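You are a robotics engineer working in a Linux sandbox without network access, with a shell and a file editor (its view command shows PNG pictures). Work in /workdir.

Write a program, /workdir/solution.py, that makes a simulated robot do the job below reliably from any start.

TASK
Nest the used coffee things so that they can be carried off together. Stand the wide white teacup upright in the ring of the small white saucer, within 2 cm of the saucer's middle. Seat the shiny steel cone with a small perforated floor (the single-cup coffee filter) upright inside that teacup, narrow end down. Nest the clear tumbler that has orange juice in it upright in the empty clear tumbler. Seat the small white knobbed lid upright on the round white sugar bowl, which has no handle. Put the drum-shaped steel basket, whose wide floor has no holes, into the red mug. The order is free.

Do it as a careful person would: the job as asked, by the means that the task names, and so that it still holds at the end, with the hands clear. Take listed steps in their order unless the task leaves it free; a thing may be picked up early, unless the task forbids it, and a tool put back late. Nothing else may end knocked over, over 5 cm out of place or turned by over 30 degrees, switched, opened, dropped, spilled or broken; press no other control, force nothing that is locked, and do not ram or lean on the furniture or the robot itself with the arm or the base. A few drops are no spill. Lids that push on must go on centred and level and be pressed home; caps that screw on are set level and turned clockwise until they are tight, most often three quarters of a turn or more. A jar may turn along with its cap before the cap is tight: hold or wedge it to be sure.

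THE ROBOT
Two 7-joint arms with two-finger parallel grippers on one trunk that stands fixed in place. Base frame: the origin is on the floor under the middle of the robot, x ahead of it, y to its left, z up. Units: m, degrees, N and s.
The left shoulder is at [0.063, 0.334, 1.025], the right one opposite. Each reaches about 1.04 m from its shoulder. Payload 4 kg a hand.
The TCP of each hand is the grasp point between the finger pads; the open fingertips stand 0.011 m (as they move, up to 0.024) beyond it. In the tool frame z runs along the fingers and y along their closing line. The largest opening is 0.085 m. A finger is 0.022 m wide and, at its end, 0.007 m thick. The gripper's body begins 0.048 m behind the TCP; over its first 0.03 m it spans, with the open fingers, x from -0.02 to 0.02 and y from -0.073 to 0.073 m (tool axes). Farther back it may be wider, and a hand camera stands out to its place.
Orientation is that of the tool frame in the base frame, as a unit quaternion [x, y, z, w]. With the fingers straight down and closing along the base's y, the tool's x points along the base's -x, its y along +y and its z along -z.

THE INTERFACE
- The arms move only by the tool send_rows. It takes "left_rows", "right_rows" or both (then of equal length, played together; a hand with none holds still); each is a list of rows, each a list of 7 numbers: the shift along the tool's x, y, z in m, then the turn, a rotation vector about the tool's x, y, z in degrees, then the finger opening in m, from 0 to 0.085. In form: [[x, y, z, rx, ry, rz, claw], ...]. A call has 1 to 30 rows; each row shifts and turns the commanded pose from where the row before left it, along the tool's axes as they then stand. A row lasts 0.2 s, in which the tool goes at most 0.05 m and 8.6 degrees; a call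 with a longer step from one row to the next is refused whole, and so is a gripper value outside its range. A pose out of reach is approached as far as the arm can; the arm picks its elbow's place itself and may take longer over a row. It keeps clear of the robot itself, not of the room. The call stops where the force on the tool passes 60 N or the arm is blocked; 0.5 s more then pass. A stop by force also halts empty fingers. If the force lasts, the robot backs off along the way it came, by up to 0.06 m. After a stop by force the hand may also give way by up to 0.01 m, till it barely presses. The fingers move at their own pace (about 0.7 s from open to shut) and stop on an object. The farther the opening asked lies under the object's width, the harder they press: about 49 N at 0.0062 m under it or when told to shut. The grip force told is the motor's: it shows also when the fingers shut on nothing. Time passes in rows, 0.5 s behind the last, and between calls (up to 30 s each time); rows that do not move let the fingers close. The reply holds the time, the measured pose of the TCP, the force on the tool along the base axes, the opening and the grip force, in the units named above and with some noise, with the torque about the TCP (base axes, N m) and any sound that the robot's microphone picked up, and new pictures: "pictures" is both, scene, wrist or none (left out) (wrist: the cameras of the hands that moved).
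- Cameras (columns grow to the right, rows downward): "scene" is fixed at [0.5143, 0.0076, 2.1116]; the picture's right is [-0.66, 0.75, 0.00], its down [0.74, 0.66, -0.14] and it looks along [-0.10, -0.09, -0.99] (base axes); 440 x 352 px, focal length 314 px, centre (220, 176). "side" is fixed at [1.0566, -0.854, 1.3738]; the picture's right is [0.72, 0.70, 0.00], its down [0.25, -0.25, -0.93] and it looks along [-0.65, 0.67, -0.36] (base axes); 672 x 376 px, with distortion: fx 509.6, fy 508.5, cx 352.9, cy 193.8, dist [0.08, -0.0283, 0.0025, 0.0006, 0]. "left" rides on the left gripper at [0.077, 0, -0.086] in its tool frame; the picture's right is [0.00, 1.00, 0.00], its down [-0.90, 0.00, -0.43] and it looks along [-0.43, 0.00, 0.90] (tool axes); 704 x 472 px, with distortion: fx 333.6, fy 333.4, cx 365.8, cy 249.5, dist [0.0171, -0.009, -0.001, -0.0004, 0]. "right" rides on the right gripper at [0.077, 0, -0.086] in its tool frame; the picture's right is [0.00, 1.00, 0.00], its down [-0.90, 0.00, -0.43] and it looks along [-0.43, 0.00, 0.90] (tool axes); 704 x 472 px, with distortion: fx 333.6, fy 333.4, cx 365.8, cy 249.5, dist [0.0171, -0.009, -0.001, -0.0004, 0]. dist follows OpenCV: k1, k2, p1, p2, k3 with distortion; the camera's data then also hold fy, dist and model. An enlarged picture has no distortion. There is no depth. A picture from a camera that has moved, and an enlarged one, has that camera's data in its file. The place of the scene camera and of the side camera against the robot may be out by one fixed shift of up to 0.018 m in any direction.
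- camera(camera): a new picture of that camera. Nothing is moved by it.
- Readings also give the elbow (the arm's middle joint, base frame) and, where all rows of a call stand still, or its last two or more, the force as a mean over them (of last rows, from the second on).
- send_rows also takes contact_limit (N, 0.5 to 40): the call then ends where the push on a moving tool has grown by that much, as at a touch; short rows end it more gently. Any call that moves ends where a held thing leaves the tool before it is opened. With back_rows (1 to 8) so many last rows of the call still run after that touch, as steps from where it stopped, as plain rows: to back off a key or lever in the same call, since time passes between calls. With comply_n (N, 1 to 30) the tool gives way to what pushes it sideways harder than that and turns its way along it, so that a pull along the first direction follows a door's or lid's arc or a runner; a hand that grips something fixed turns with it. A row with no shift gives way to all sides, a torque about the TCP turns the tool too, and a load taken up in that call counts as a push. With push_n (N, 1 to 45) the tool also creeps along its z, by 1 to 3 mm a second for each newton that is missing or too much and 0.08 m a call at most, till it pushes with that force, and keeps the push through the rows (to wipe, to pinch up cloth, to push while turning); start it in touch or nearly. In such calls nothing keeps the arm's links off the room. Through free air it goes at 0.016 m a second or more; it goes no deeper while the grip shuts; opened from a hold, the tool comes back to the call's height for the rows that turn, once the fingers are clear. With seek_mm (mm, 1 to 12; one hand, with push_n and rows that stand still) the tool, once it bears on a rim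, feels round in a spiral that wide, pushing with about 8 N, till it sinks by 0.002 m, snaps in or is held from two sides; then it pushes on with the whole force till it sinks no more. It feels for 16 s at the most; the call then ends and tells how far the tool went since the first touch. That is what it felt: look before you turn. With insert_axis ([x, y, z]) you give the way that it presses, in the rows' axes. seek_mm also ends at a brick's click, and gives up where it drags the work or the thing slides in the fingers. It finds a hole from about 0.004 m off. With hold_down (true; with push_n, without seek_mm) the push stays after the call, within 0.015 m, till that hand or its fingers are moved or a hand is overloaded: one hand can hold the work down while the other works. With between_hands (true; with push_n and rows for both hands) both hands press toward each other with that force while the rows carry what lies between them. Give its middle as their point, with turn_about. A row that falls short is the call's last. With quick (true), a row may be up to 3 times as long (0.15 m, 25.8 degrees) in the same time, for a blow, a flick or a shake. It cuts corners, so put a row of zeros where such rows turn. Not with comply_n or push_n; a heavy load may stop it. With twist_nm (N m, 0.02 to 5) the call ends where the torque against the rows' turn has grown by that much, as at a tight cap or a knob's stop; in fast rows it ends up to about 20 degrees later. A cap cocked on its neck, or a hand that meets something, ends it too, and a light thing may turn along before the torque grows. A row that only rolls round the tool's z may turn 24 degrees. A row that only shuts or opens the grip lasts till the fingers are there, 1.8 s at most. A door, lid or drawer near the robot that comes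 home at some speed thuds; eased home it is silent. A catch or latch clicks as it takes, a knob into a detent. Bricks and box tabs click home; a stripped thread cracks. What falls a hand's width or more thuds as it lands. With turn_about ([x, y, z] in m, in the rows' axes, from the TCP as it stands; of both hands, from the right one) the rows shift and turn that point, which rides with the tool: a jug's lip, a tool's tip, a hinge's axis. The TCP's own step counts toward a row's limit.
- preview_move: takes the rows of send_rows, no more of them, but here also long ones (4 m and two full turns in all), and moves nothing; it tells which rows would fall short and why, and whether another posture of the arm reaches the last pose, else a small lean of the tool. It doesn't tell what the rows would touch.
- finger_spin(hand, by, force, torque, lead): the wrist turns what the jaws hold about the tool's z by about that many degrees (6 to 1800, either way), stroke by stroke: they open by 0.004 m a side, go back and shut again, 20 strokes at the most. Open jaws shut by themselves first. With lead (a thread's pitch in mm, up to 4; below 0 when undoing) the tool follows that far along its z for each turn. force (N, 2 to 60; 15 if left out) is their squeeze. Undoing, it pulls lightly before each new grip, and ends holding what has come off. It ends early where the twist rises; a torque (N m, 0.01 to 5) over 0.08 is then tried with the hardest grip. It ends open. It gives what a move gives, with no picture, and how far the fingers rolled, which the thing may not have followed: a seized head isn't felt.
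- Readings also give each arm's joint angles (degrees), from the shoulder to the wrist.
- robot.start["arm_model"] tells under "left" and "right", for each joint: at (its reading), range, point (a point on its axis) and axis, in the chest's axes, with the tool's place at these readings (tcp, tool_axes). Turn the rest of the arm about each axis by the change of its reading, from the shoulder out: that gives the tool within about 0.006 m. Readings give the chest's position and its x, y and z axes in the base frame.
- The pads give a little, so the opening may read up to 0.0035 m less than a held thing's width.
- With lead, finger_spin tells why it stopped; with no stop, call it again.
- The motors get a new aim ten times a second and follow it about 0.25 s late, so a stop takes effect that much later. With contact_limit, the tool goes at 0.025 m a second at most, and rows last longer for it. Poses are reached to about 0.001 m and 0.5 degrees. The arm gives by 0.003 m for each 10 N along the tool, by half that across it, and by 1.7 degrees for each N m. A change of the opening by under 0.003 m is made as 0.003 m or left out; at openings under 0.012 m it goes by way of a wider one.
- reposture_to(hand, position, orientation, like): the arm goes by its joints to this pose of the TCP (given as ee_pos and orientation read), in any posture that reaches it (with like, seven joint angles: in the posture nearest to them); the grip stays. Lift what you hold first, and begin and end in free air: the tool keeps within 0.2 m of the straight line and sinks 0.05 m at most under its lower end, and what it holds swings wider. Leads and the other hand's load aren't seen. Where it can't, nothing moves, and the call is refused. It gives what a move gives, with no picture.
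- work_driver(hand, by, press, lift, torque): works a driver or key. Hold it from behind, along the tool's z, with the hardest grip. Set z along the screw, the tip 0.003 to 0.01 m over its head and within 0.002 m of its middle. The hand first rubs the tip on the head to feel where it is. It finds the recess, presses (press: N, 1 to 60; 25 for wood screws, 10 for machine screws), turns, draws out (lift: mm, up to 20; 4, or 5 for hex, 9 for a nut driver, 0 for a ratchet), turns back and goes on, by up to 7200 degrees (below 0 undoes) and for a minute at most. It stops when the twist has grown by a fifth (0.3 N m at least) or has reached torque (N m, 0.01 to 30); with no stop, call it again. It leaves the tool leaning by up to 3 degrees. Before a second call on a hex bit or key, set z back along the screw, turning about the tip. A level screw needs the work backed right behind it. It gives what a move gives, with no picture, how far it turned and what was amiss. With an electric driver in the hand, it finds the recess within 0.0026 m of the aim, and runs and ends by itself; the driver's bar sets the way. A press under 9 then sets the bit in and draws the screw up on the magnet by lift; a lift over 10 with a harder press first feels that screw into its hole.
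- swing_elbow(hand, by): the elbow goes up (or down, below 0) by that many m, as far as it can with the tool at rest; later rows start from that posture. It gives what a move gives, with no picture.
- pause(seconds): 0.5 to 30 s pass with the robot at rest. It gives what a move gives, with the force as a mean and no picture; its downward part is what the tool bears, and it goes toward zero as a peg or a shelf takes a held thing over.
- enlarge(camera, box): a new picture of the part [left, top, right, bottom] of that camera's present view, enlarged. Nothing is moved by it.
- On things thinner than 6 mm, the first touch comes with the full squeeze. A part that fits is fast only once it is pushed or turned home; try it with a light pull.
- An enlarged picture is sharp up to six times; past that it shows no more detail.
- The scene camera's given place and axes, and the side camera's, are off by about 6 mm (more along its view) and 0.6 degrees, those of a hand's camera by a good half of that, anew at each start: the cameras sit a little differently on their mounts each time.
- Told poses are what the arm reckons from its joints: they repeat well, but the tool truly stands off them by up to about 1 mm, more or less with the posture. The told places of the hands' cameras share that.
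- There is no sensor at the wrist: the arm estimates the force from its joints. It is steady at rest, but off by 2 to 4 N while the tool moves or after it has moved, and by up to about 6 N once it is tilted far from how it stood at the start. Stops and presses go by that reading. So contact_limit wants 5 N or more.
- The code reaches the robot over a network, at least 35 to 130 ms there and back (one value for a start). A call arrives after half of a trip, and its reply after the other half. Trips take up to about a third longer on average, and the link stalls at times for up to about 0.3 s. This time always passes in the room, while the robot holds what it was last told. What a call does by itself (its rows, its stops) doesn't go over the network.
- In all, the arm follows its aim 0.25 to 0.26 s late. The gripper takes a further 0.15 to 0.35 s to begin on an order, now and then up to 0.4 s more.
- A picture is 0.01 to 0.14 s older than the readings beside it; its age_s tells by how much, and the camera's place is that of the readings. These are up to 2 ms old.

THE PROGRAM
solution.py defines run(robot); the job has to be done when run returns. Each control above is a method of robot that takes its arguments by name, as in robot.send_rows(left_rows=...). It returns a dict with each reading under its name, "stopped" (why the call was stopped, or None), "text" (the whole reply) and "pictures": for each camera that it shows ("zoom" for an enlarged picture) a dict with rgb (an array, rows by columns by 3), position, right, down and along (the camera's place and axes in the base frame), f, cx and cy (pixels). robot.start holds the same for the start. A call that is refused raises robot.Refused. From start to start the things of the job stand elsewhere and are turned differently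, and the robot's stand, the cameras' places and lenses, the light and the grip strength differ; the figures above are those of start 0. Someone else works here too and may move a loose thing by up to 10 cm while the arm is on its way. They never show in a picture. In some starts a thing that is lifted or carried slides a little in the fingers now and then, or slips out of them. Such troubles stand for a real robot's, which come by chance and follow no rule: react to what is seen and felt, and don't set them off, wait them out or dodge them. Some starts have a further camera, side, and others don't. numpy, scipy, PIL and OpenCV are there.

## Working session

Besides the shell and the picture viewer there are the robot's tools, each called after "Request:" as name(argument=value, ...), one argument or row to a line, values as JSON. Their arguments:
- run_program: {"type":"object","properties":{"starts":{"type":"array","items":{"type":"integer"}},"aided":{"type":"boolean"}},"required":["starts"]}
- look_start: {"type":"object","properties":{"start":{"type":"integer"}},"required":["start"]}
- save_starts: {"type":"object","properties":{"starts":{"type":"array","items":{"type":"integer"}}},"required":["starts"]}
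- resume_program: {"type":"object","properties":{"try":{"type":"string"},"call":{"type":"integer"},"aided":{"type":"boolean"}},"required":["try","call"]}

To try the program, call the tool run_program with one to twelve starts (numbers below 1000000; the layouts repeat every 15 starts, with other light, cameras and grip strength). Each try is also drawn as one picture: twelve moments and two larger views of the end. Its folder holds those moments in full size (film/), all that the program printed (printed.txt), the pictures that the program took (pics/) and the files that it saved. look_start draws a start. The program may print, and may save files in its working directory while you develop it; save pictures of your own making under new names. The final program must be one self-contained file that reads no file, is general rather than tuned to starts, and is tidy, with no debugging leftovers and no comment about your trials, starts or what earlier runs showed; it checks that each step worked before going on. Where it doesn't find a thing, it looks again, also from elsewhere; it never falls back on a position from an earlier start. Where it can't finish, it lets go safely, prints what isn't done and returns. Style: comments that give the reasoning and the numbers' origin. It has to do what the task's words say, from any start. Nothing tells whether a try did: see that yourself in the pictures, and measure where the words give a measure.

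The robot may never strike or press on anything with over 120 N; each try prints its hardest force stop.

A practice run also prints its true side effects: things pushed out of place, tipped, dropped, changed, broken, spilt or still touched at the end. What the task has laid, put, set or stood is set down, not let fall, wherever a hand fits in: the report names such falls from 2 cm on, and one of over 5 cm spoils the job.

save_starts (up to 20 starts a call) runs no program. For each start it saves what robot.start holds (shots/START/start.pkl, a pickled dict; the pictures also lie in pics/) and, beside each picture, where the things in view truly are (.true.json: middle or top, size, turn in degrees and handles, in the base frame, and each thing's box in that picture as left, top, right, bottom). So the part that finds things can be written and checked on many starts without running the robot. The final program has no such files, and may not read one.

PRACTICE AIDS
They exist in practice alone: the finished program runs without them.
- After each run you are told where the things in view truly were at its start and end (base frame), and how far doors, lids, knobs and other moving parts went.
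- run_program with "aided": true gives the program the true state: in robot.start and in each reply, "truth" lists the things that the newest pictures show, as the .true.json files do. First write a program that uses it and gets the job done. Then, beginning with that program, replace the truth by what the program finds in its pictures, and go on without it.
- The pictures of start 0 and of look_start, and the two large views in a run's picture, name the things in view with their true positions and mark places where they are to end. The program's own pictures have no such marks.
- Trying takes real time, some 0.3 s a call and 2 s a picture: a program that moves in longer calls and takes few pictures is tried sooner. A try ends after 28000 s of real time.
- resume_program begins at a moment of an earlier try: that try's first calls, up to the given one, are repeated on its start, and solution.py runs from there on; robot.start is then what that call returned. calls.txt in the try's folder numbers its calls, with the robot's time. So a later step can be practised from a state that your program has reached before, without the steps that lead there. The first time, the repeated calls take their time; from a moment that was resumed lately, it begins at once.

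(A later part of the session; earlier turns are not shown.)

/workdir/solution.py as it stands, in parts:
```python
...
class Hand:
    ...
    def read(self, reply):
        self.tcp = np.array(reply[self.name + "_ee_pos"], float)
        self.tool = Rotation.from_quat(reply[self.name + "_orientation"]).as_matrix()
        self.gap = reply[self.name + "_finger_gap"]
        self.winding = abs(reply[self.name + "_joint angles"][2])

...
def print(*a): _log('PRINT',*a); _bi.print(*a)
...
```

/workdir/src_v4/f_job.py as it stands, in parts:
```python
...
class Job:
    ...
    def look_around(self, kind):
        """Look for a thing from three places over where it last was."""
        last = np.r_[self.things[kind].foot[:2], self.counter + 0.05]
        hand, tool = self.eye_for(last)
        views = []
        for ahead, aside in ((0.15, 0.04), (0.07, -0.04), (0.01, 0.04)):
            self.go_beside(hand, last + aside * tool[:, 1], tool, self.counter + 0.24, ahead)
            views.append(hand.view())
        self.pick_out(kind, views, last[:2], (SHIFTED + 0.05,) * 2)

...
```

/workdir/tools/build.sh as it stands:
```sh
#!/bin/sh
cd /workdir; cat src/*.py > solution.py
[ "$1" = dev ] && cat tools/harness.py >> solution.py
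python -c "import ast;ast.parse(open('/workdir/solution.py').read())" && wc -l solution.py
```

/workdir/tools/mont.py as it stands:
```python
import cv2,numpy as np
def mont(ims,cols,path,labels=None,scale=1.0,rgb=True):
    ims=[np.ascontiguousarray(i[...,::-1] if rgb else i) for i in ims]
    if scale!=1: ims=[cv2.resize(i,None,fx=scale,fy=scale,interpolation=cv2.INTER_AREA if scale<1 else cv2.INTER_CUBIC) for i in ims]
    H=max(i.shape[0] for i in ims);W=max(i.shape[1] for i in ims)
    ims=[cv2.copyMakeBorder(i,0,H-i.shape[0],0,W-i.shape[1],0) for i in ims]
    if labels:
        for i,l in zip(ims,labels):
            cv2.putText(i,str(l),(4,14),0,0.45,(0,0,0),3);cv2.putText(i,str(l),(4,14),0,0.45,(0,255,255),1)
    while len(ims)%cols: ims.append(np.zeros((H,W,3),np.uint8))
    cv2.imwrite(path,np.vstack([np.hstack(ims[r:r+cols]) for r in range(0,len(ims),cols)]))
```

```bash
cd /workdir && for r in 035_start1002 035_start1009 035_start1003 046_start1016 046_start1022; do echo $r; head -110 runs/$r/calls.txt | awk '{printf "%s",substr($4,1,1)}'; echo; done; cat runs/035_start1002/pics/007_left.json; ls runs/035_start1002/pics | grep png | head -50 | tr '\n' ' '
```

```text
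035_start1002
srsscscscscscscscsrscscscscscscscsrscscscscscscscscscscscscscscsrscscscscscscscsrscscsssscscsscsssssscscscscss
035_start1009
srscscscscscscscsrscscscscscscscsrscscscscscscscscscscscscscscsrscscscscscscscsrscscsssscscsscssssssscscscscss
035_start1003
srscscscscscscscsrscscscscscscscsrscscsssscscscssssssscscscscsscscscscscsssscscscssscsssscscsscscsssscscscssss
046_start1016
srscscscscscscscsrscscscscscscscsrscscscscscscscsssscscscsssssscscscscsssscscscssscsssscscscscsssscscscsssssss
046_start1022
srscscscscscscscsrscscscscscscscsrscscscscscscscsssscscscsssssscscscscsssscscscssscsssscscsscscsssscscscssssss
{"position": [0.5113, 0.0612, 1.3529], "right": [-0.8653, -0.5012, -0.0037], "down": [-0.4992, 0.8625, -0.0828], "along": [0.0447, -0.0697, -0.9966], "f": 333.6, "cx": 365.8, "cy": 249.5, "fy": 333.4, "dist": [0.0171, -0.009, -0.001, -0.0004, 0], "model": "radial", "age_s": 0.028}000_left.png 000_right.png 000_scene.png 000_side.png 007_left.png 009_left.png 012_left.png 014_left.png 017_left.png 019_left.png 022_left.png 027_right.png 030_right.png 032_right.png 035_right.png 037_right.png 040_right.png 042_right.png 048_left.png 050_left.png 052_left.png 055_left.png 057_left.png 059_left.png 061_left.png 064_left.png 066_left.png 069_left.png 071_left.png 074_left.png 076_left.png 078_left.png 084_right.png 086_right.png 088_right.png 091_right.png 093_right.png 095_right.png 098_right.png 103_left.png 105_left.png 110_left.png 113_left.png 116_left.png 124_left.png 126_left.png 129_left.png 131_left.png 136_left.png 138_left.png 
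```

```bash
cd /workdir && python - <<'E'
import sys,glob; sys.path.insert(0,'tools')
from mont import mont
import cv2
ims=[];lab=[]
for r in ('1002','1009'):
    F=sorted(glob.glob(f'runs/035_start{r}/pics/*_left.png'))[8:12]
    ims+=[cv2.imread(f) for f in F]; lab+=[r+' '+f.split('/')[-1] for f in F]
mont(ims,4,'view/look.png',lab,0.5,rgb=False)
E
```

```text
(no output)
```

View /workdir/view/look.png

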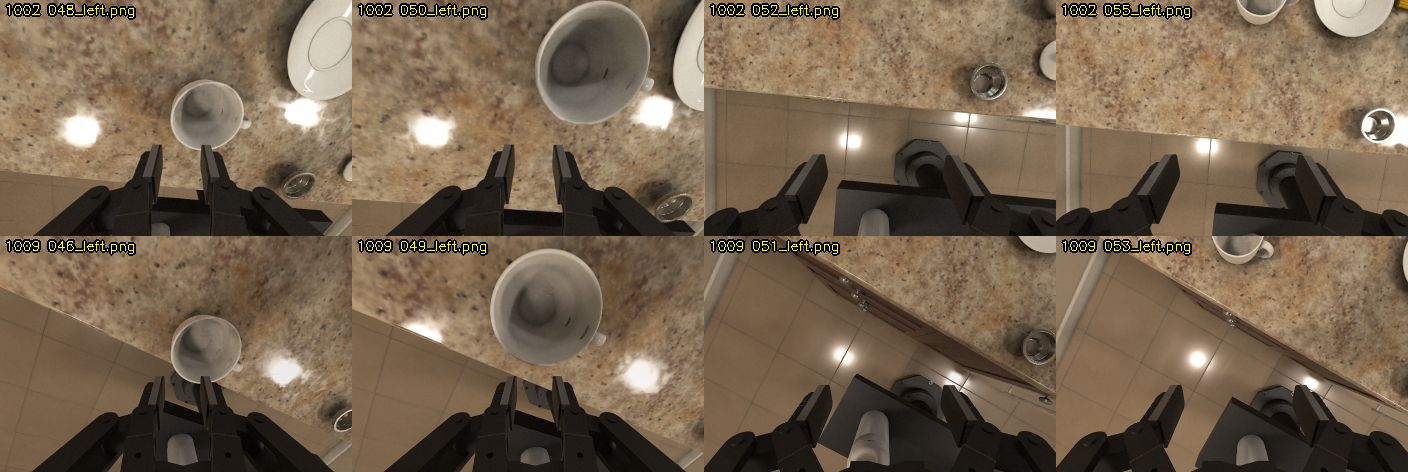

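```bash
cd /workdir && python - <<'E'
p='src/f_job.py'; s=open(p).read()
s=s.replace('''        for ahead, aside in ((0.15, 0.04), (0.07, -0.04), (0.01, 0.04)):''','''        # From this height a picture spans 0.13 m to either side of the fingers' line, so two of the
        # three show the thing whichever way it has gone.
        for ahead, aside in ((0.05, 0.04), (0.0, -0.04), (-0.04, 0.04)):''')
open(p,'w').write(s)
E
tools/build.sh && awk 'length>120' solution.py | head -3; grep -n "open(\|pickle\|truth\|_log" solution.py; rm -rf src_v5; cp -r src src_v5; diff tools/final_v4.py solution.py; python -c "print([(s,s%15) for s in (2007,2022,2037)])"
```

```text
1048 solution.py
590,592c590,593
<     # basket's floor or taper, where the upright wall bears on their backs.
<     "cone": Grip(0.0145, 0.0, fingertip(0.037), 0, (0, 10), 0.020, 0.037, None, 3),
<     "drum": Grip(0.0064, 0.0, fingertip(0.037), 0, (0, 10), 0.020, 0.037, None, 3),
---
>     # basket's floor or taper, where the upright wall bears on their backs. They come and go all
>     # but shut, so that their corners stay 0.004 m clear of the cone's neck and cannot jam in it.
>     "cone": Grip(0.0145, 0.0, fingertip(0.037), 0, (0, 10), 0.008, 0.037, None, 3),
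>     "drum": Grip(0.0064, 0.0, fingertip(0.037), 0, (0, 10), 0.008, 0.037, None, 3),
606c607,609
<     "cone": Seat("teacup", 0.007, 0.005, 0.008, 8),
---
>     # The knuckles of a pitched hand meet the cup's rim up to 0.01 m short, which the slack takes
>     # in. Caught on that rim by its flange, the cone would be 0.029 m short.
>     "cone": Seat("teacup", 0.007, 0.015, 0.008, 8),
831c834,836
<         for ahead, aside in ((0.15, 0.04), (0.07, -0.04), (0.01, 0.04)):
---
>         # From this height a picture spans 0.13 m to either side of the fingers' line, so two of the
>         # three show the thing whichever way it has gone.
>         for ahead, aside in ((0.05, 0.04), (0.0, -0.04), (-0.04, 0.04)):
[(2007, 12), (2022, 12), (2037, 12)]
```

```bash
cd /workdir && wc -l solution.py && diff <(cat solution.py) tools/final_v4.py | head -60
```

```text
1048 solution.py
590,593c590,592
<     # basket's floor or taper, where the upright wall bears on their backs. They come and go all
<     # but shut, so that their corners stay 0.004 m clear of the cone's neck and cannot jam in it.
<     "cone": Grip(0.0145, 0.0, fingertip(0.037), 0, (0, 10), 0.008, 0.037, None, 3),
<     "drum": Grip(0.0064, 0.0, fingertip(0.037), 0, (0, 10), 0.008, 0.037, None, 3),
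---
>     # basket's floor or taper, where the upright wall bears on their backs.
>     "cone": Grip(0.0145, 0.0, fingertip(0.037), 0, (0, 10), 0.020, 0.037, None, 3),
>     "drum": Grip(0.0064, 0.0, fingertip(0.037), 0, (0, 10), 0.020, 0.037, None, 3),
607,609c606
<     # The knuckles of a pitched hand meet the cup's rim up to 0.01 m short, which the slack takes
<     # in. Caught on that rim by its flange, the cone would be 0.029 m short.
<     "cone": Seat("teacup", 0.007, 0.015, 0.008, 8),
---
>     "cone": Seat("teacup", 0.007, 0.005, 0.008, 8),
834,836c831
<         # From this height a picture spans 0.13 m to either side of the fingers' line, so two of the
<         # three show the thing whichever way it has gone.
<         for ahead, aside in ((0.05, 0.04), (0.0, -0.04), (-0.04, 0.04)):
---
>         for ahead, aside in ((0.15, 0.04), (0.07, -0.04), (0.01, 0.04)):
```

```bash
cd /workdir && sed -n 1,420p solution.py
```

```text
"""Nest the used coffee things.

All nine things are round, so each is found by the circles that its edges draw in the pictures of
the hand cameras. Every move of a thing goes the same way: look, grip, lift, look at how it hangs,
look at its host, lower it by feel, let go, and look whether it sits. A step that fails is begun
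again from what is then seen. Units are m, degrees and N, in the base frame.
"""
from collections import namedtuple
from contextlib import suppress
from itertools import combinations, cycle, product

import cv2
import numpy as np
from scipy import ndimage
from scipy.spatial.transform import Rotation

UP = np.array([0.0, 0.0, 1.0])

# ---------------------------------------------------------------------------------------------
# The things
# ---------------------------------------------------------------------------------------------

# Sizes as triangulated from hand camera pictures. rings: (radius, height over the foot) of the
# circles that show as edges, the rim first. halves: for each ring, 1 if only its near half shows
# and -1 if only its far half. mouth: the radius of the opening through which a basket's lower
# rings show. handle: (reach from the axis, height of its top).
Shape = namedtuple("Shape", "label radius height rings halves mouth handle", defaults=[[0], None, None])
TUMBLER_RIM = [(0.0400, 0.0912), (0.0374, 0.0918)]
SHAPES = {
    "saucer": Shape("saucer", 0.075, 0.021, [(0.0747, 0.0200)]),
    "teacup": Shape("teacup", 0.044, 0.0624, [(0.0440, 0.0620), (0.0412, 0.0620)], handle=(0.069, 0.055)),
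    "bowl": Shape("sugar bowl", 0.0445, 0.065, [(0.0387, 0.0650), (0.0353, 0.0650), (0.0448, 0.0330)]),
    "lid": Shape("lid", 0.0395, 0.036, [(0.0390, 0.0095), (0.0095, 0.0320)]),
    "mug": Shape("red mug", 0.040, 0.095, [(0.0384, 0.0945), (0.0360, 0.0945)], handle=(0.077, 0.082)),
    "juice": Shape("tumbler with juice", 0.040, 0.092,
                   TUMBLER_RIM + [(0.0321, 0.0253), (0.0348, 0.0015)], halves=[0, 0, -1, 1]),
    "glass": Shape("empty tumbler", 0.040, 0.092, TUMBLER_RIM),
    "cone": Shape("cone filter", 0.0345, 0.026,
                  [(0.0340, 0.0260), (0.0297, 0.0255), (0.0283, 0.0155), (0.0195, 0.0080)], mouth=0.029),
    "drum": Shape("drum basket", 0.0345, 0.0234,
                  [(0.0343, 0.0235), (0.0293, 0.0230), (0.0260, 0.0030)], mouth=0.029),
}


def unit(v):
    return v / np.linalg.norm(v, axis=-1, keepdims=True)


def heading(degrees):
    """The level unit vector, or vectors, at that angle from the base's x."""
    a = np.radians(degrees)
    return np.stack([np.cos(a), np.sin(a), np.zeros_like(a)], axis=-1)


def bearing(v):
    return np.degrees(np.arctan2(v[1], v[0]))


def apart(a, b):
    """The distance as seen from above."""
    return np.linalg.norm((a - b)[..., :2], axis=-1)


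def turn_between(a, b):
    """The least rotation that brings direction a onto direction b."""
    return Rotation.align_vectors(b, a)[0].as_matrix()


class Thing:
    """Where a thing is: the middle of its foot, its axis and the bearing of its handle."""

    def __init__(self, kind, foot, axis=UP, handle=None):
        self.kind, self.shape = kind, SHAPES[kind]
        self.foot, self.axis, self.handle = np.array(foot, float), np.array(axis, float), handle

    def at(self, height):
        return self.foot + height * self.axis

    def shifted(self, by):
        return Thing(self.kind, self.foot + by, self.axis, self.handle)

    @property
    def top(self):
        return self.at(self.shape.height)

    @property
    def tilt(self):
        return np.degrees(np.arccos(min(1.0, self.axis[2])))


# ---------------------------------------------------------------------------------------------
# The hand's shape
# ---------------------------------------------------------------------------------------------

CAMERA_IN_TOOL = np.array([0.077, 0.0, -0.086])
OPEN = 0.085


def fingertip(gap):
    """How far the fingertips stand beyond the TCP: they swing on 0.057 m links, from 0.024 m
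    when nearly shut to 0.011 m when open."""
    return 0.024 - 0.0572 * (1 - np.sqrt(1 - ((gap - 0.012) / 0.1144) ** 2))


def box_corners(xs, ys, zs):
    return np.array(list(product(xs, ys, zs)))


def finger_parts(gap):
    """Both fingers as convex pieces (their corners in the tool frame): pad, knuckle and link."""
    end, inner = fingertip(gap), gap / 2
    sections = [box_corners((-0.011, 0.011), (inner, inner + 0.011), [end]),
                box_corners((-0.012, 0.012), (inner, inner + 0.014), [end - 0.033]),
                box_corners((-0.018, 0.018), (inner - 0.002, inner + 0.026), [end - 0.050]),
                box_corners((-0.020, 0.020), (0.005, 0.073), [-0.070])]
    return [np.vstack(pair) * [1, side, 1] for pair in zip(sections, sections[1:]) for side in (1, -1)]


# ---------------------------------------------------------------------------------------------
# Seeing
# ---------------------------------------------------------------------------------------------

class View:
    """A hand camera's picture, with its geometry and the directions of its edges."""

    def __init__(self, picture, hand, tcp, tool, gap, mount):
        self.rgb, self.hand = picture["rgb"], hand
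        self.matrix = np.array([[picture["f"], 0, picture["cx"]],
                                [0, picture.get("fy", picture["f"]), picture["cy"]], [0, 0, 1.0]])
        self.distortion = np.array(picture.get("dist", np.zeros(5)), float)
        self.told_place = np.array(picture["position"], float)
        self.told_axes = Rotation.from_matrix(
            np.column_stack([picture["right"], picture["down"], picture["along"]])).as_matrix()
        self.set_mount(mount)
        # In logarithms an edge is as strong in shade as in light; 16 levels keep the grain of
        # the darkest parts down.
        self.log = np.log(self.rgb.astype(np.float32) + 16)
        self.edges = edge_directions(self.log)
        self.free = np.ones(self.rgb.shape[:2], np.float32)
        for part in finger_parts(gap):
            self.hide(tcp + part @ tool.T)

    def set_mount(self, mount):
        """Correct the told pose by a shift and a turn (radians) in the camera's own axes."""
        self.place = self.told_place + self.told_axes @ mount[:3]
        self.axes = self.told_axes @ Rotation.from_rotvec(mount[3:]).as_matrix()

    def hide(self, points):
        """Leave out the part of the picture that the hull of these points covers."""
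        hull = cv2.convexHull(self.project(points).astype(np.int32))
        cv2.fillConvexPoly(self.free, hull, 0)
        cv2.polylines(self.free, [hull], True, 0, 6)

    def project(self, points):
        c = ((points - self.place) @ self.axes).astype(np.float32)
        # The lens model holds only near the picture, so far points are kept just outside of it.
        x, y = (np.clip(c[..., i] / np.maximum(c[..., 2], 1e-3), -1.6, 1.6) for i in (0, 1))
        k1, k2, p1, p2, k3 = self.distortion.tolist()
        (fx, _, cx), (_, fy, cy), _ = self.matrix.tolist()
        r2 = x * x + y * y
        k = 1 + r2 * (k1 + r2 * (k2 + r2 * k3))
        return np.stack([fx * (x * k + 2 * p1 * x * y + p2 * (r2 + 2 * x * x)) + cx,
                         fy * (y * k + 2 * p2 * x * y + p1 * (r2 + 2 * y * y)) + cy], axis=-1)

    def rays(self, pixels):
        flat = cv2.undistortPoints(np.array(pixels, float).reshape(-1, 1, 2), self.matrix, self.distortion)
        return np.column_stack([flat.reshape(-1, 2), np.ones(len(flat))])

    def sees(self, point):
        """Whether the point is in the picture and seen from less than 50 degrees off the plumb."""
        return unit(self.place - point)[2] > 0.64 and sample(self.free, self.project(point[None])) > 0.5

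    def along_edges(self, pixels, tangents):
        """For each pixel, how well an edge runs along the tangent (-1 to 1), and whether it is in view."""
        u, v = tangents[..., 0], tangents[..., 1]
        field, free = sample(self.edges, pixels), sample(self.free, pixels)
        return free * (field[..., 0] * (v * v - u * u) - field[..., 1] * 2 * u * v) / (u * u + v * v + 1e-9), free


def sample(image, pixels):
    values = cv2.remap(image, pixels.reshape(-1, pixels.shape[-2], 2), None, cv2.INTER_LINEAR)
    return values.reshape(pixels.shape[:-1] + image.shape[2:])


def edge_directions(image):
    """The direction across the edge at each pixel, as cosine and sine of twice its angle.

    Dividing by the contrast round about lets a faint rim count like a strong one, and still leaves
    a crest on the edge's middle. Slopes under 2 % a pixel are grain and fade out.
    """
    du, dv = cv2.Scharr(image, -1, 1, 0) / 32, cv2.Scharr(image, -1, 0, 1) / 32
    uu, vv, uv = (du * du).mean(2), (dv * dv).mean(2), (du * dv).mean(2)
    power = uu + vv
    scale = 0.7 * power + 0.3 * cv2.GaussianBlur(power, (0, 0), 2.0) + 0.02 ** 2
    return np.dstack([(uu - vv) / scale, 2 * uv / scale])


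def circles(rings, feet, axes, count=72):
    """Points on the rings for each pose: an array of poses by rings by count by 3."""
    first = unit(np.cross([0.0, 1.0, 0.0], axes))
    turn = heading(np.linspace(0, 360, count, endpoint=False))
    spokes = turn @ np.stack([first, np.cross(axes, first), axes], axis=1)
    radii, heights = np.array(rings).T[:, :, None, None]
    return feet[:, None, None] + radii * spokes[:, None] + heights * axes[:, None, None]


def showing(shape, points, axis, eye):
    """Which points of its rings the thing leaves in sight of the eye."""
    spokes, ways = points - points.mean(1, keepdims=True), eye - points
    if shape.mouth:
        # Follow each ray up to the plane of the mouth.
        depths = shape.height - np.array(shape.rings)[:, 1:]
        exits = spokes + ways * (depths / (ways @ axis))[..., None] - depths[..., None] * axis
        return (depths < 0.002) | (np.linalg.norm(exits, axis=-1) < shape.mouth)
    return np.array(shape.halves)[:, None] * (spokes * ways).sum(-1) >= 0


def ring_evidence(shape, feet, axes, views):
    """For each pose, how well the shape's rings lie on edges: about 0.7 for a match and 0 for granite."""
    points, total, seen = circles(shape.rings, feet, axes), 0.0, 0.0
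    for view in views:
        pixels = view.project(points)
        agree, free = view.along_edges(pixels, np.roll(pixels, 1, 2) - np.roll(pixels, -1, 2))
        # What the thing hides of itself is worked out for the first pose alone: the others lie near it.
        shown = showing(shape, points[0], axes[0], view.place)
        total, seen = total + (agree * shown).mean((1, 2)), seen + (free * shown).mean((1, 2))
    # The added fifth of a view keeps a short arc from scoring like a whole ring.
    return total / (seen + 0.2)


def fit(thing, views, shift, rise=0.0, tilt=0.0):
    """The pose near the thing's that fits the views best, and its evidence.

    shift, rise and tilt tell how far the pose may well be off. A cloud of poses is drawn, then
    drawn again round its best members, which copes with the side peaks that double edges make.
    """
    pivot = thing.shape.rings[0][1]
    spread = np.array([shift, shift, rise, np.radians(tilt), np.radians(tilt)])
    random = np.random.default_rng(0)
    size = 150 * 2 ** (np.count_nonzero(spread) - 2)

    def poses(steps):
        axes = unit(thing.axis + (steps * spread)[:, 3:] @ np.eye(3)[:2])
        return thing.at(pivot) + (steps * spread)[:, :3] - pivot * axes, axes

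    best = np.zeros((1, 5))
    steps = random.normal(size=(4 * size, 5))
    for _ in range(9):
        steps = np.vstack([best, steps * (spread > 0)])
        # The small pull toward the first guess settles what the picture leaves open.
        merit = ring_evidence(thing.shape, *poses(steps), views) - 0.004 * (steps ** 2).sum(1)
        best = steps[np.argsort(-merit)[:size // 12]]
        steps = best[random.integers(len(best), size=size)] + 0.7 * random.multivariate_normal(
            np.zeros(5), np.cov(best.T) + 1e-4 * np.eye(5), size)
    feet, axes = poses(best.mean(0, keepdims=True))
    return Thing(thing.kind, feet[0], axes[0], thing.handle), ring_evidence(thing.shape, feet, axes, views)[0]


def fit_held(thing, view, drop, tilt):
    """Like fit, for a thing that was gripped in this pose and may have slid down by up to that drop.

    One picture hardly tells near from small. The fingers centre the thing, so holding the fit to
    within a millimetre of their middle settles that.
    """
    return max((fit(thing.shifted(-depth * UP), [view], 0.0007, 0.003, tilt) for depth in np.arange(0, drop, 0.008)),
               key=lambda result: result[1])


def convincing(thing, evidence, share=1.0):
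    """Whether the evidence reaches that share of what tells the thing from granite and other things.

    In a survey, crockery and glass score over 0.65 and their likenesses under 0.5. Steel mirrors
    its surroundings, so it scores less: over 0.45, against 0.3.
    """
    return evidence > share * (0.37 if thing.shape.mouth else 0.52)


def calibrate(views):
    """Each camera's true place on its mount, and the counter's height, from the granite's speckle.

    A speck that two pictures show must come out at one point of the counter. The unknowns are held
    to the errors stated for this robot: 3 mm and 0.3 degrees for a mount, and a fraction of a
    millimetre for each posture of the arm. Returns (mounts, height), or None with too few specks.
    """
    sift = cv2.SIFT_create(nfeatures=2500, contrastThreshold=0.012, enable_precise_upscale=True)
    specks = []
    for view in views:
        # Vivid colour is cloth or crockery, which lies above the counter.
        stone = cv2.cvtColor(cv2.blur(view.rgb, (9, 9)), cv2.COLOR_RGB2HSV)[..., 1] < 170
        keys, looks = sift.detectAndCompute(cv2.cvtColor(view.rgb, cv2.COLOR_RGB2GRAY),
                                            (stone * view.free).astype(np.uint8))
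        specks.append((view.rays([key.pt for key in keys]), looks) if len(keys) > 1 else None)
    pairs, rays = [], []
    for a, b in combinations([i for i, found in enumerate(specks) if found], 2):
        matches = [first for first, second in cv2.BFMatcher().knnMatch(specks[a][1], specks[b][1], k=2)
                   if first.distance < 0.7 * second.distance]
        for match in sorted(matches, key=lambda m: m.distance)[:150]:
            pairs.append((a, b))
            rays.append((specks[a][0][match.queryIdx], specks[b][0][match.trainIdx]))
    if len(pairs) < 200:
        return None
    pairs, rays = np.array(pairs), np.array(rays)
    is_right = [int(view.hand == "right") for view in views]
    told_places = np.array([view.told_place for view in views])
    told_axes = np.array([view.told_axes for view in views])

    def misses(x):
        """In pixels. x holds the height, the two mounts and each view's own error."""
        fixes = x[1:13].reshape(2, 6)[is_right] + x[13:].reshape(-1, 6)
        places = (told_places + np.einsum("nij,nj->ni", told_axes, fixes[:, :3]))[pairs]
        axes = (told_axes @ Rotation.from_rotvec(fixes[:, 3:]).as_matrix())[pairs]
        ways = np.einsum("nkij,nkj->nki", axes, rays)
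        depths = (x[0] - places[..., 2]) / ways[..., 2]
        hits = places + ways * depths[..., None]
        return (hits[:, 0, :2] - hits[:, 1, :2]) / depths.mean(1, keepdims=True) * views[0].matrix[0, 0]

    def agreeing(x, pixels):
        return np.count_nonzero(np.linalg.norm(misses(x), axis=1) < pixels)

    prior = np.r_[np.inf, np.tile(np.repeat([0.003, 0.005], 3), 2),
                  np.tile(np.repeat([0.0004, 0.0007], 3), len(views))] ** -2.0
    x = max((np.r_[height, np.zeros(len(prior) - 1)] for height in np.arange(0.6, 1.1, 0.005)),
            key=lambda guess: agreeing(guess, 8))
    # Gauss-Newton steps, each less forgiving of false matches than the last.
    for noise in (8, 4, 2, 1, 0.5, 0.3, 0.3, 0.3):
        miss = misses(x)
        weights = np.repeat(1 / (noise ** 2 + (miss ** 2).sum(1)), 2)
        slopes = np.array([(misses(x + nudge) - miss).ravel() / 1e-6 for nudge in 1e-6 * np.eye(len(x))])
        x = x - np.linalg.solve((slopes * weights) @ slopes.T + np.diag(prior),
                                (slopes * weights) @ miss.ravel() + prior * x)
    return ({"left": x[1:7], "right": x[7:13]}, x[0]) if agreeing(x, 1) >= 200 else None


def rim_candidates(shape, views, counter, middle, reach):
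    """The likeliest places on the counter, within reach (x, y) of the middle, for that shape's rim."""
    cell, (radius, height) = 0.0015, shape.rings[0]
    x, y = (np.arange(m - r - radius, m + r + radius, cell) for m, r in zip(middle, reach))
    plane = np.stack([*np.meshgrid(x, y), np.full((len(y), len(x)), counter + height)], axis=-1)
    # Redrawn on the rim's plane, the rim is the same circle in every view, so the views add up.
    total = np.zeros(plane.shape, np.float32)
    for view in views:
        pixels = view.project(plane)
        free = cv2.erode(sample(view.free, pixels), None) * (unit(view.place - plane)[..., 2] > 0.64)
        total += np.dstack([edge_directions(sample(view.log, pixels)), np.ones_like(free)]) * free[..., None]
    half = int(radius / cell) + 3
    v, u = np.mgrid[-half:half + 1, -half:half + 1] * cell
    band = np.exp(-0.5 * ((np.hypot(u, v) - radius) / 0.001) ** 2)
    twice = 2 * np.arctan2(v, u)
    cosine, sine, seen = (cv2.filter2D(total[..., i], -1, band * wave / band.sum(), borderType=cv2.BORDER_CONSTANT)
                          for i, wave in enumerate((np.cos(twice), np.sin(twice), 1.0)))
    score = (cosine + sine) / (seen + 0.5)
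    peaks = (score == ndimage.maximum_filter(score, 21)) & (score > 0.2)
    return (plane[peaks] - height * UP)[np.argsort(-score[peaks])[:6]]


def colour_share(points, normals, views, test):
    """The share of these surface points, where they face a camera, whose colour passes the test."""
    passed = weight = 0.0
    for view in views:
        pixels = view.project(points)
        facing = sample(view.free, pixels) * np.maximum(0, (unit(view.place - points) * normals).sum(1))
        passed += (facing * test(*(sample(view.rgb, pixels).T + 10.0))).sum()
        weight += facing.sum()
    return passed / (weight + 1e-6)


def colours_fit(thing, views):
    """Mug and tumblers have rims of nearly one size, and the juice is as wide as a basket, so colour decides.

    On granite, red is under 1.5 times green and green under 1.5 times blue, whatever the light.
    """
    spokes = heading(np.arange(0, 360, 15))
    red = colour_share(thing.at(0.06) + 0.039 * spokes, spokes, views,
                       lambda r, g, b: (r > 1.5 * g) & (r * b > 1.15 * g * g))
    orange = colour_share(thing.at(0.015) + 0.012 * spokes, UP, views,
                          lambda r, g, b: (r > 3 * b) & (g > 1.5 * b))
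    if thing.kind == "mug":
        return red > 0.5
    return red < 0.5 and (orange > 0.5) == (thing.kind == "juice")


def handle_bearing(cup, views):
    """From above, the teacup's handle is a strap 0.01 m wide whose two edges run out from the wall."""
    reach, height = cup.shape.handle
    bearings = np.arange(0, 360, 3)
    out, across = heading(bearings)[:, None], heading(bearings + 90)[:, None]
    along = np.linspace(cup.shape.radius + 0.005, reach - 0.007, 8)[:, None]
    score = 0.0
    for view, side in product(views, (0.005, -0.005)):
        points = cup.at(height - 0.004) + along * out + side * across
        pixels = view.project(points)
        score += view.along_edges(pixels, view.project(points + 0.002 * out) - pixels)[0].sum(1)
    return bearings[np.argmax(ndimage.gaussian_filter1d(score, 1, mode="wrap"))]


def floor_is_bare(mug, view):
    """Whether a view from above shows the empty mug's floor.

    Its shaded edge is then less than half as bright as the white wall beside it (a step of over
    0.7 in logarithms). With a basket over it, the step is under 0.45.
    """
    points = circles([(0.032, 0.007), (0.036, 0.007)], mug.foot[None], mug.axis[None])[0]
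    floor, wall = np.median(sample(view.log, view.project(points)).mean(-1), axis=1)
    return wall - floor > 0.55


def search(kind, views, counter, middle, reach, others):
    """The thing of that kind that these views show upright on the counter, clear of the others, or None."""
    best, best_score = None, 0.0
    for foot in rim_candidates(SHAPES[kind], views, counter, middle, reach):
        near = [view for view in views if view.sees(foot + SHAPES[kind].height * UP)]
        if len(near) < 2 or any(apart(foot, other.foot) < other.shape.radius for other in others):
            continue
        thing, score = fit(Thing(kind, foot), near, 0.002)
        # The baskets share their flange: only the rings inside of it tell them apart.
        twin = {"cone": "drum", "drum": "cone"}.get(kind)
        if twin and fit(Thing(twin, foot), near, 0.002)[1] > score:
            continue
        if score > best_score and convincing(thing, score) and colours_fit(thing, near):
            best, best_score = thing, score
```

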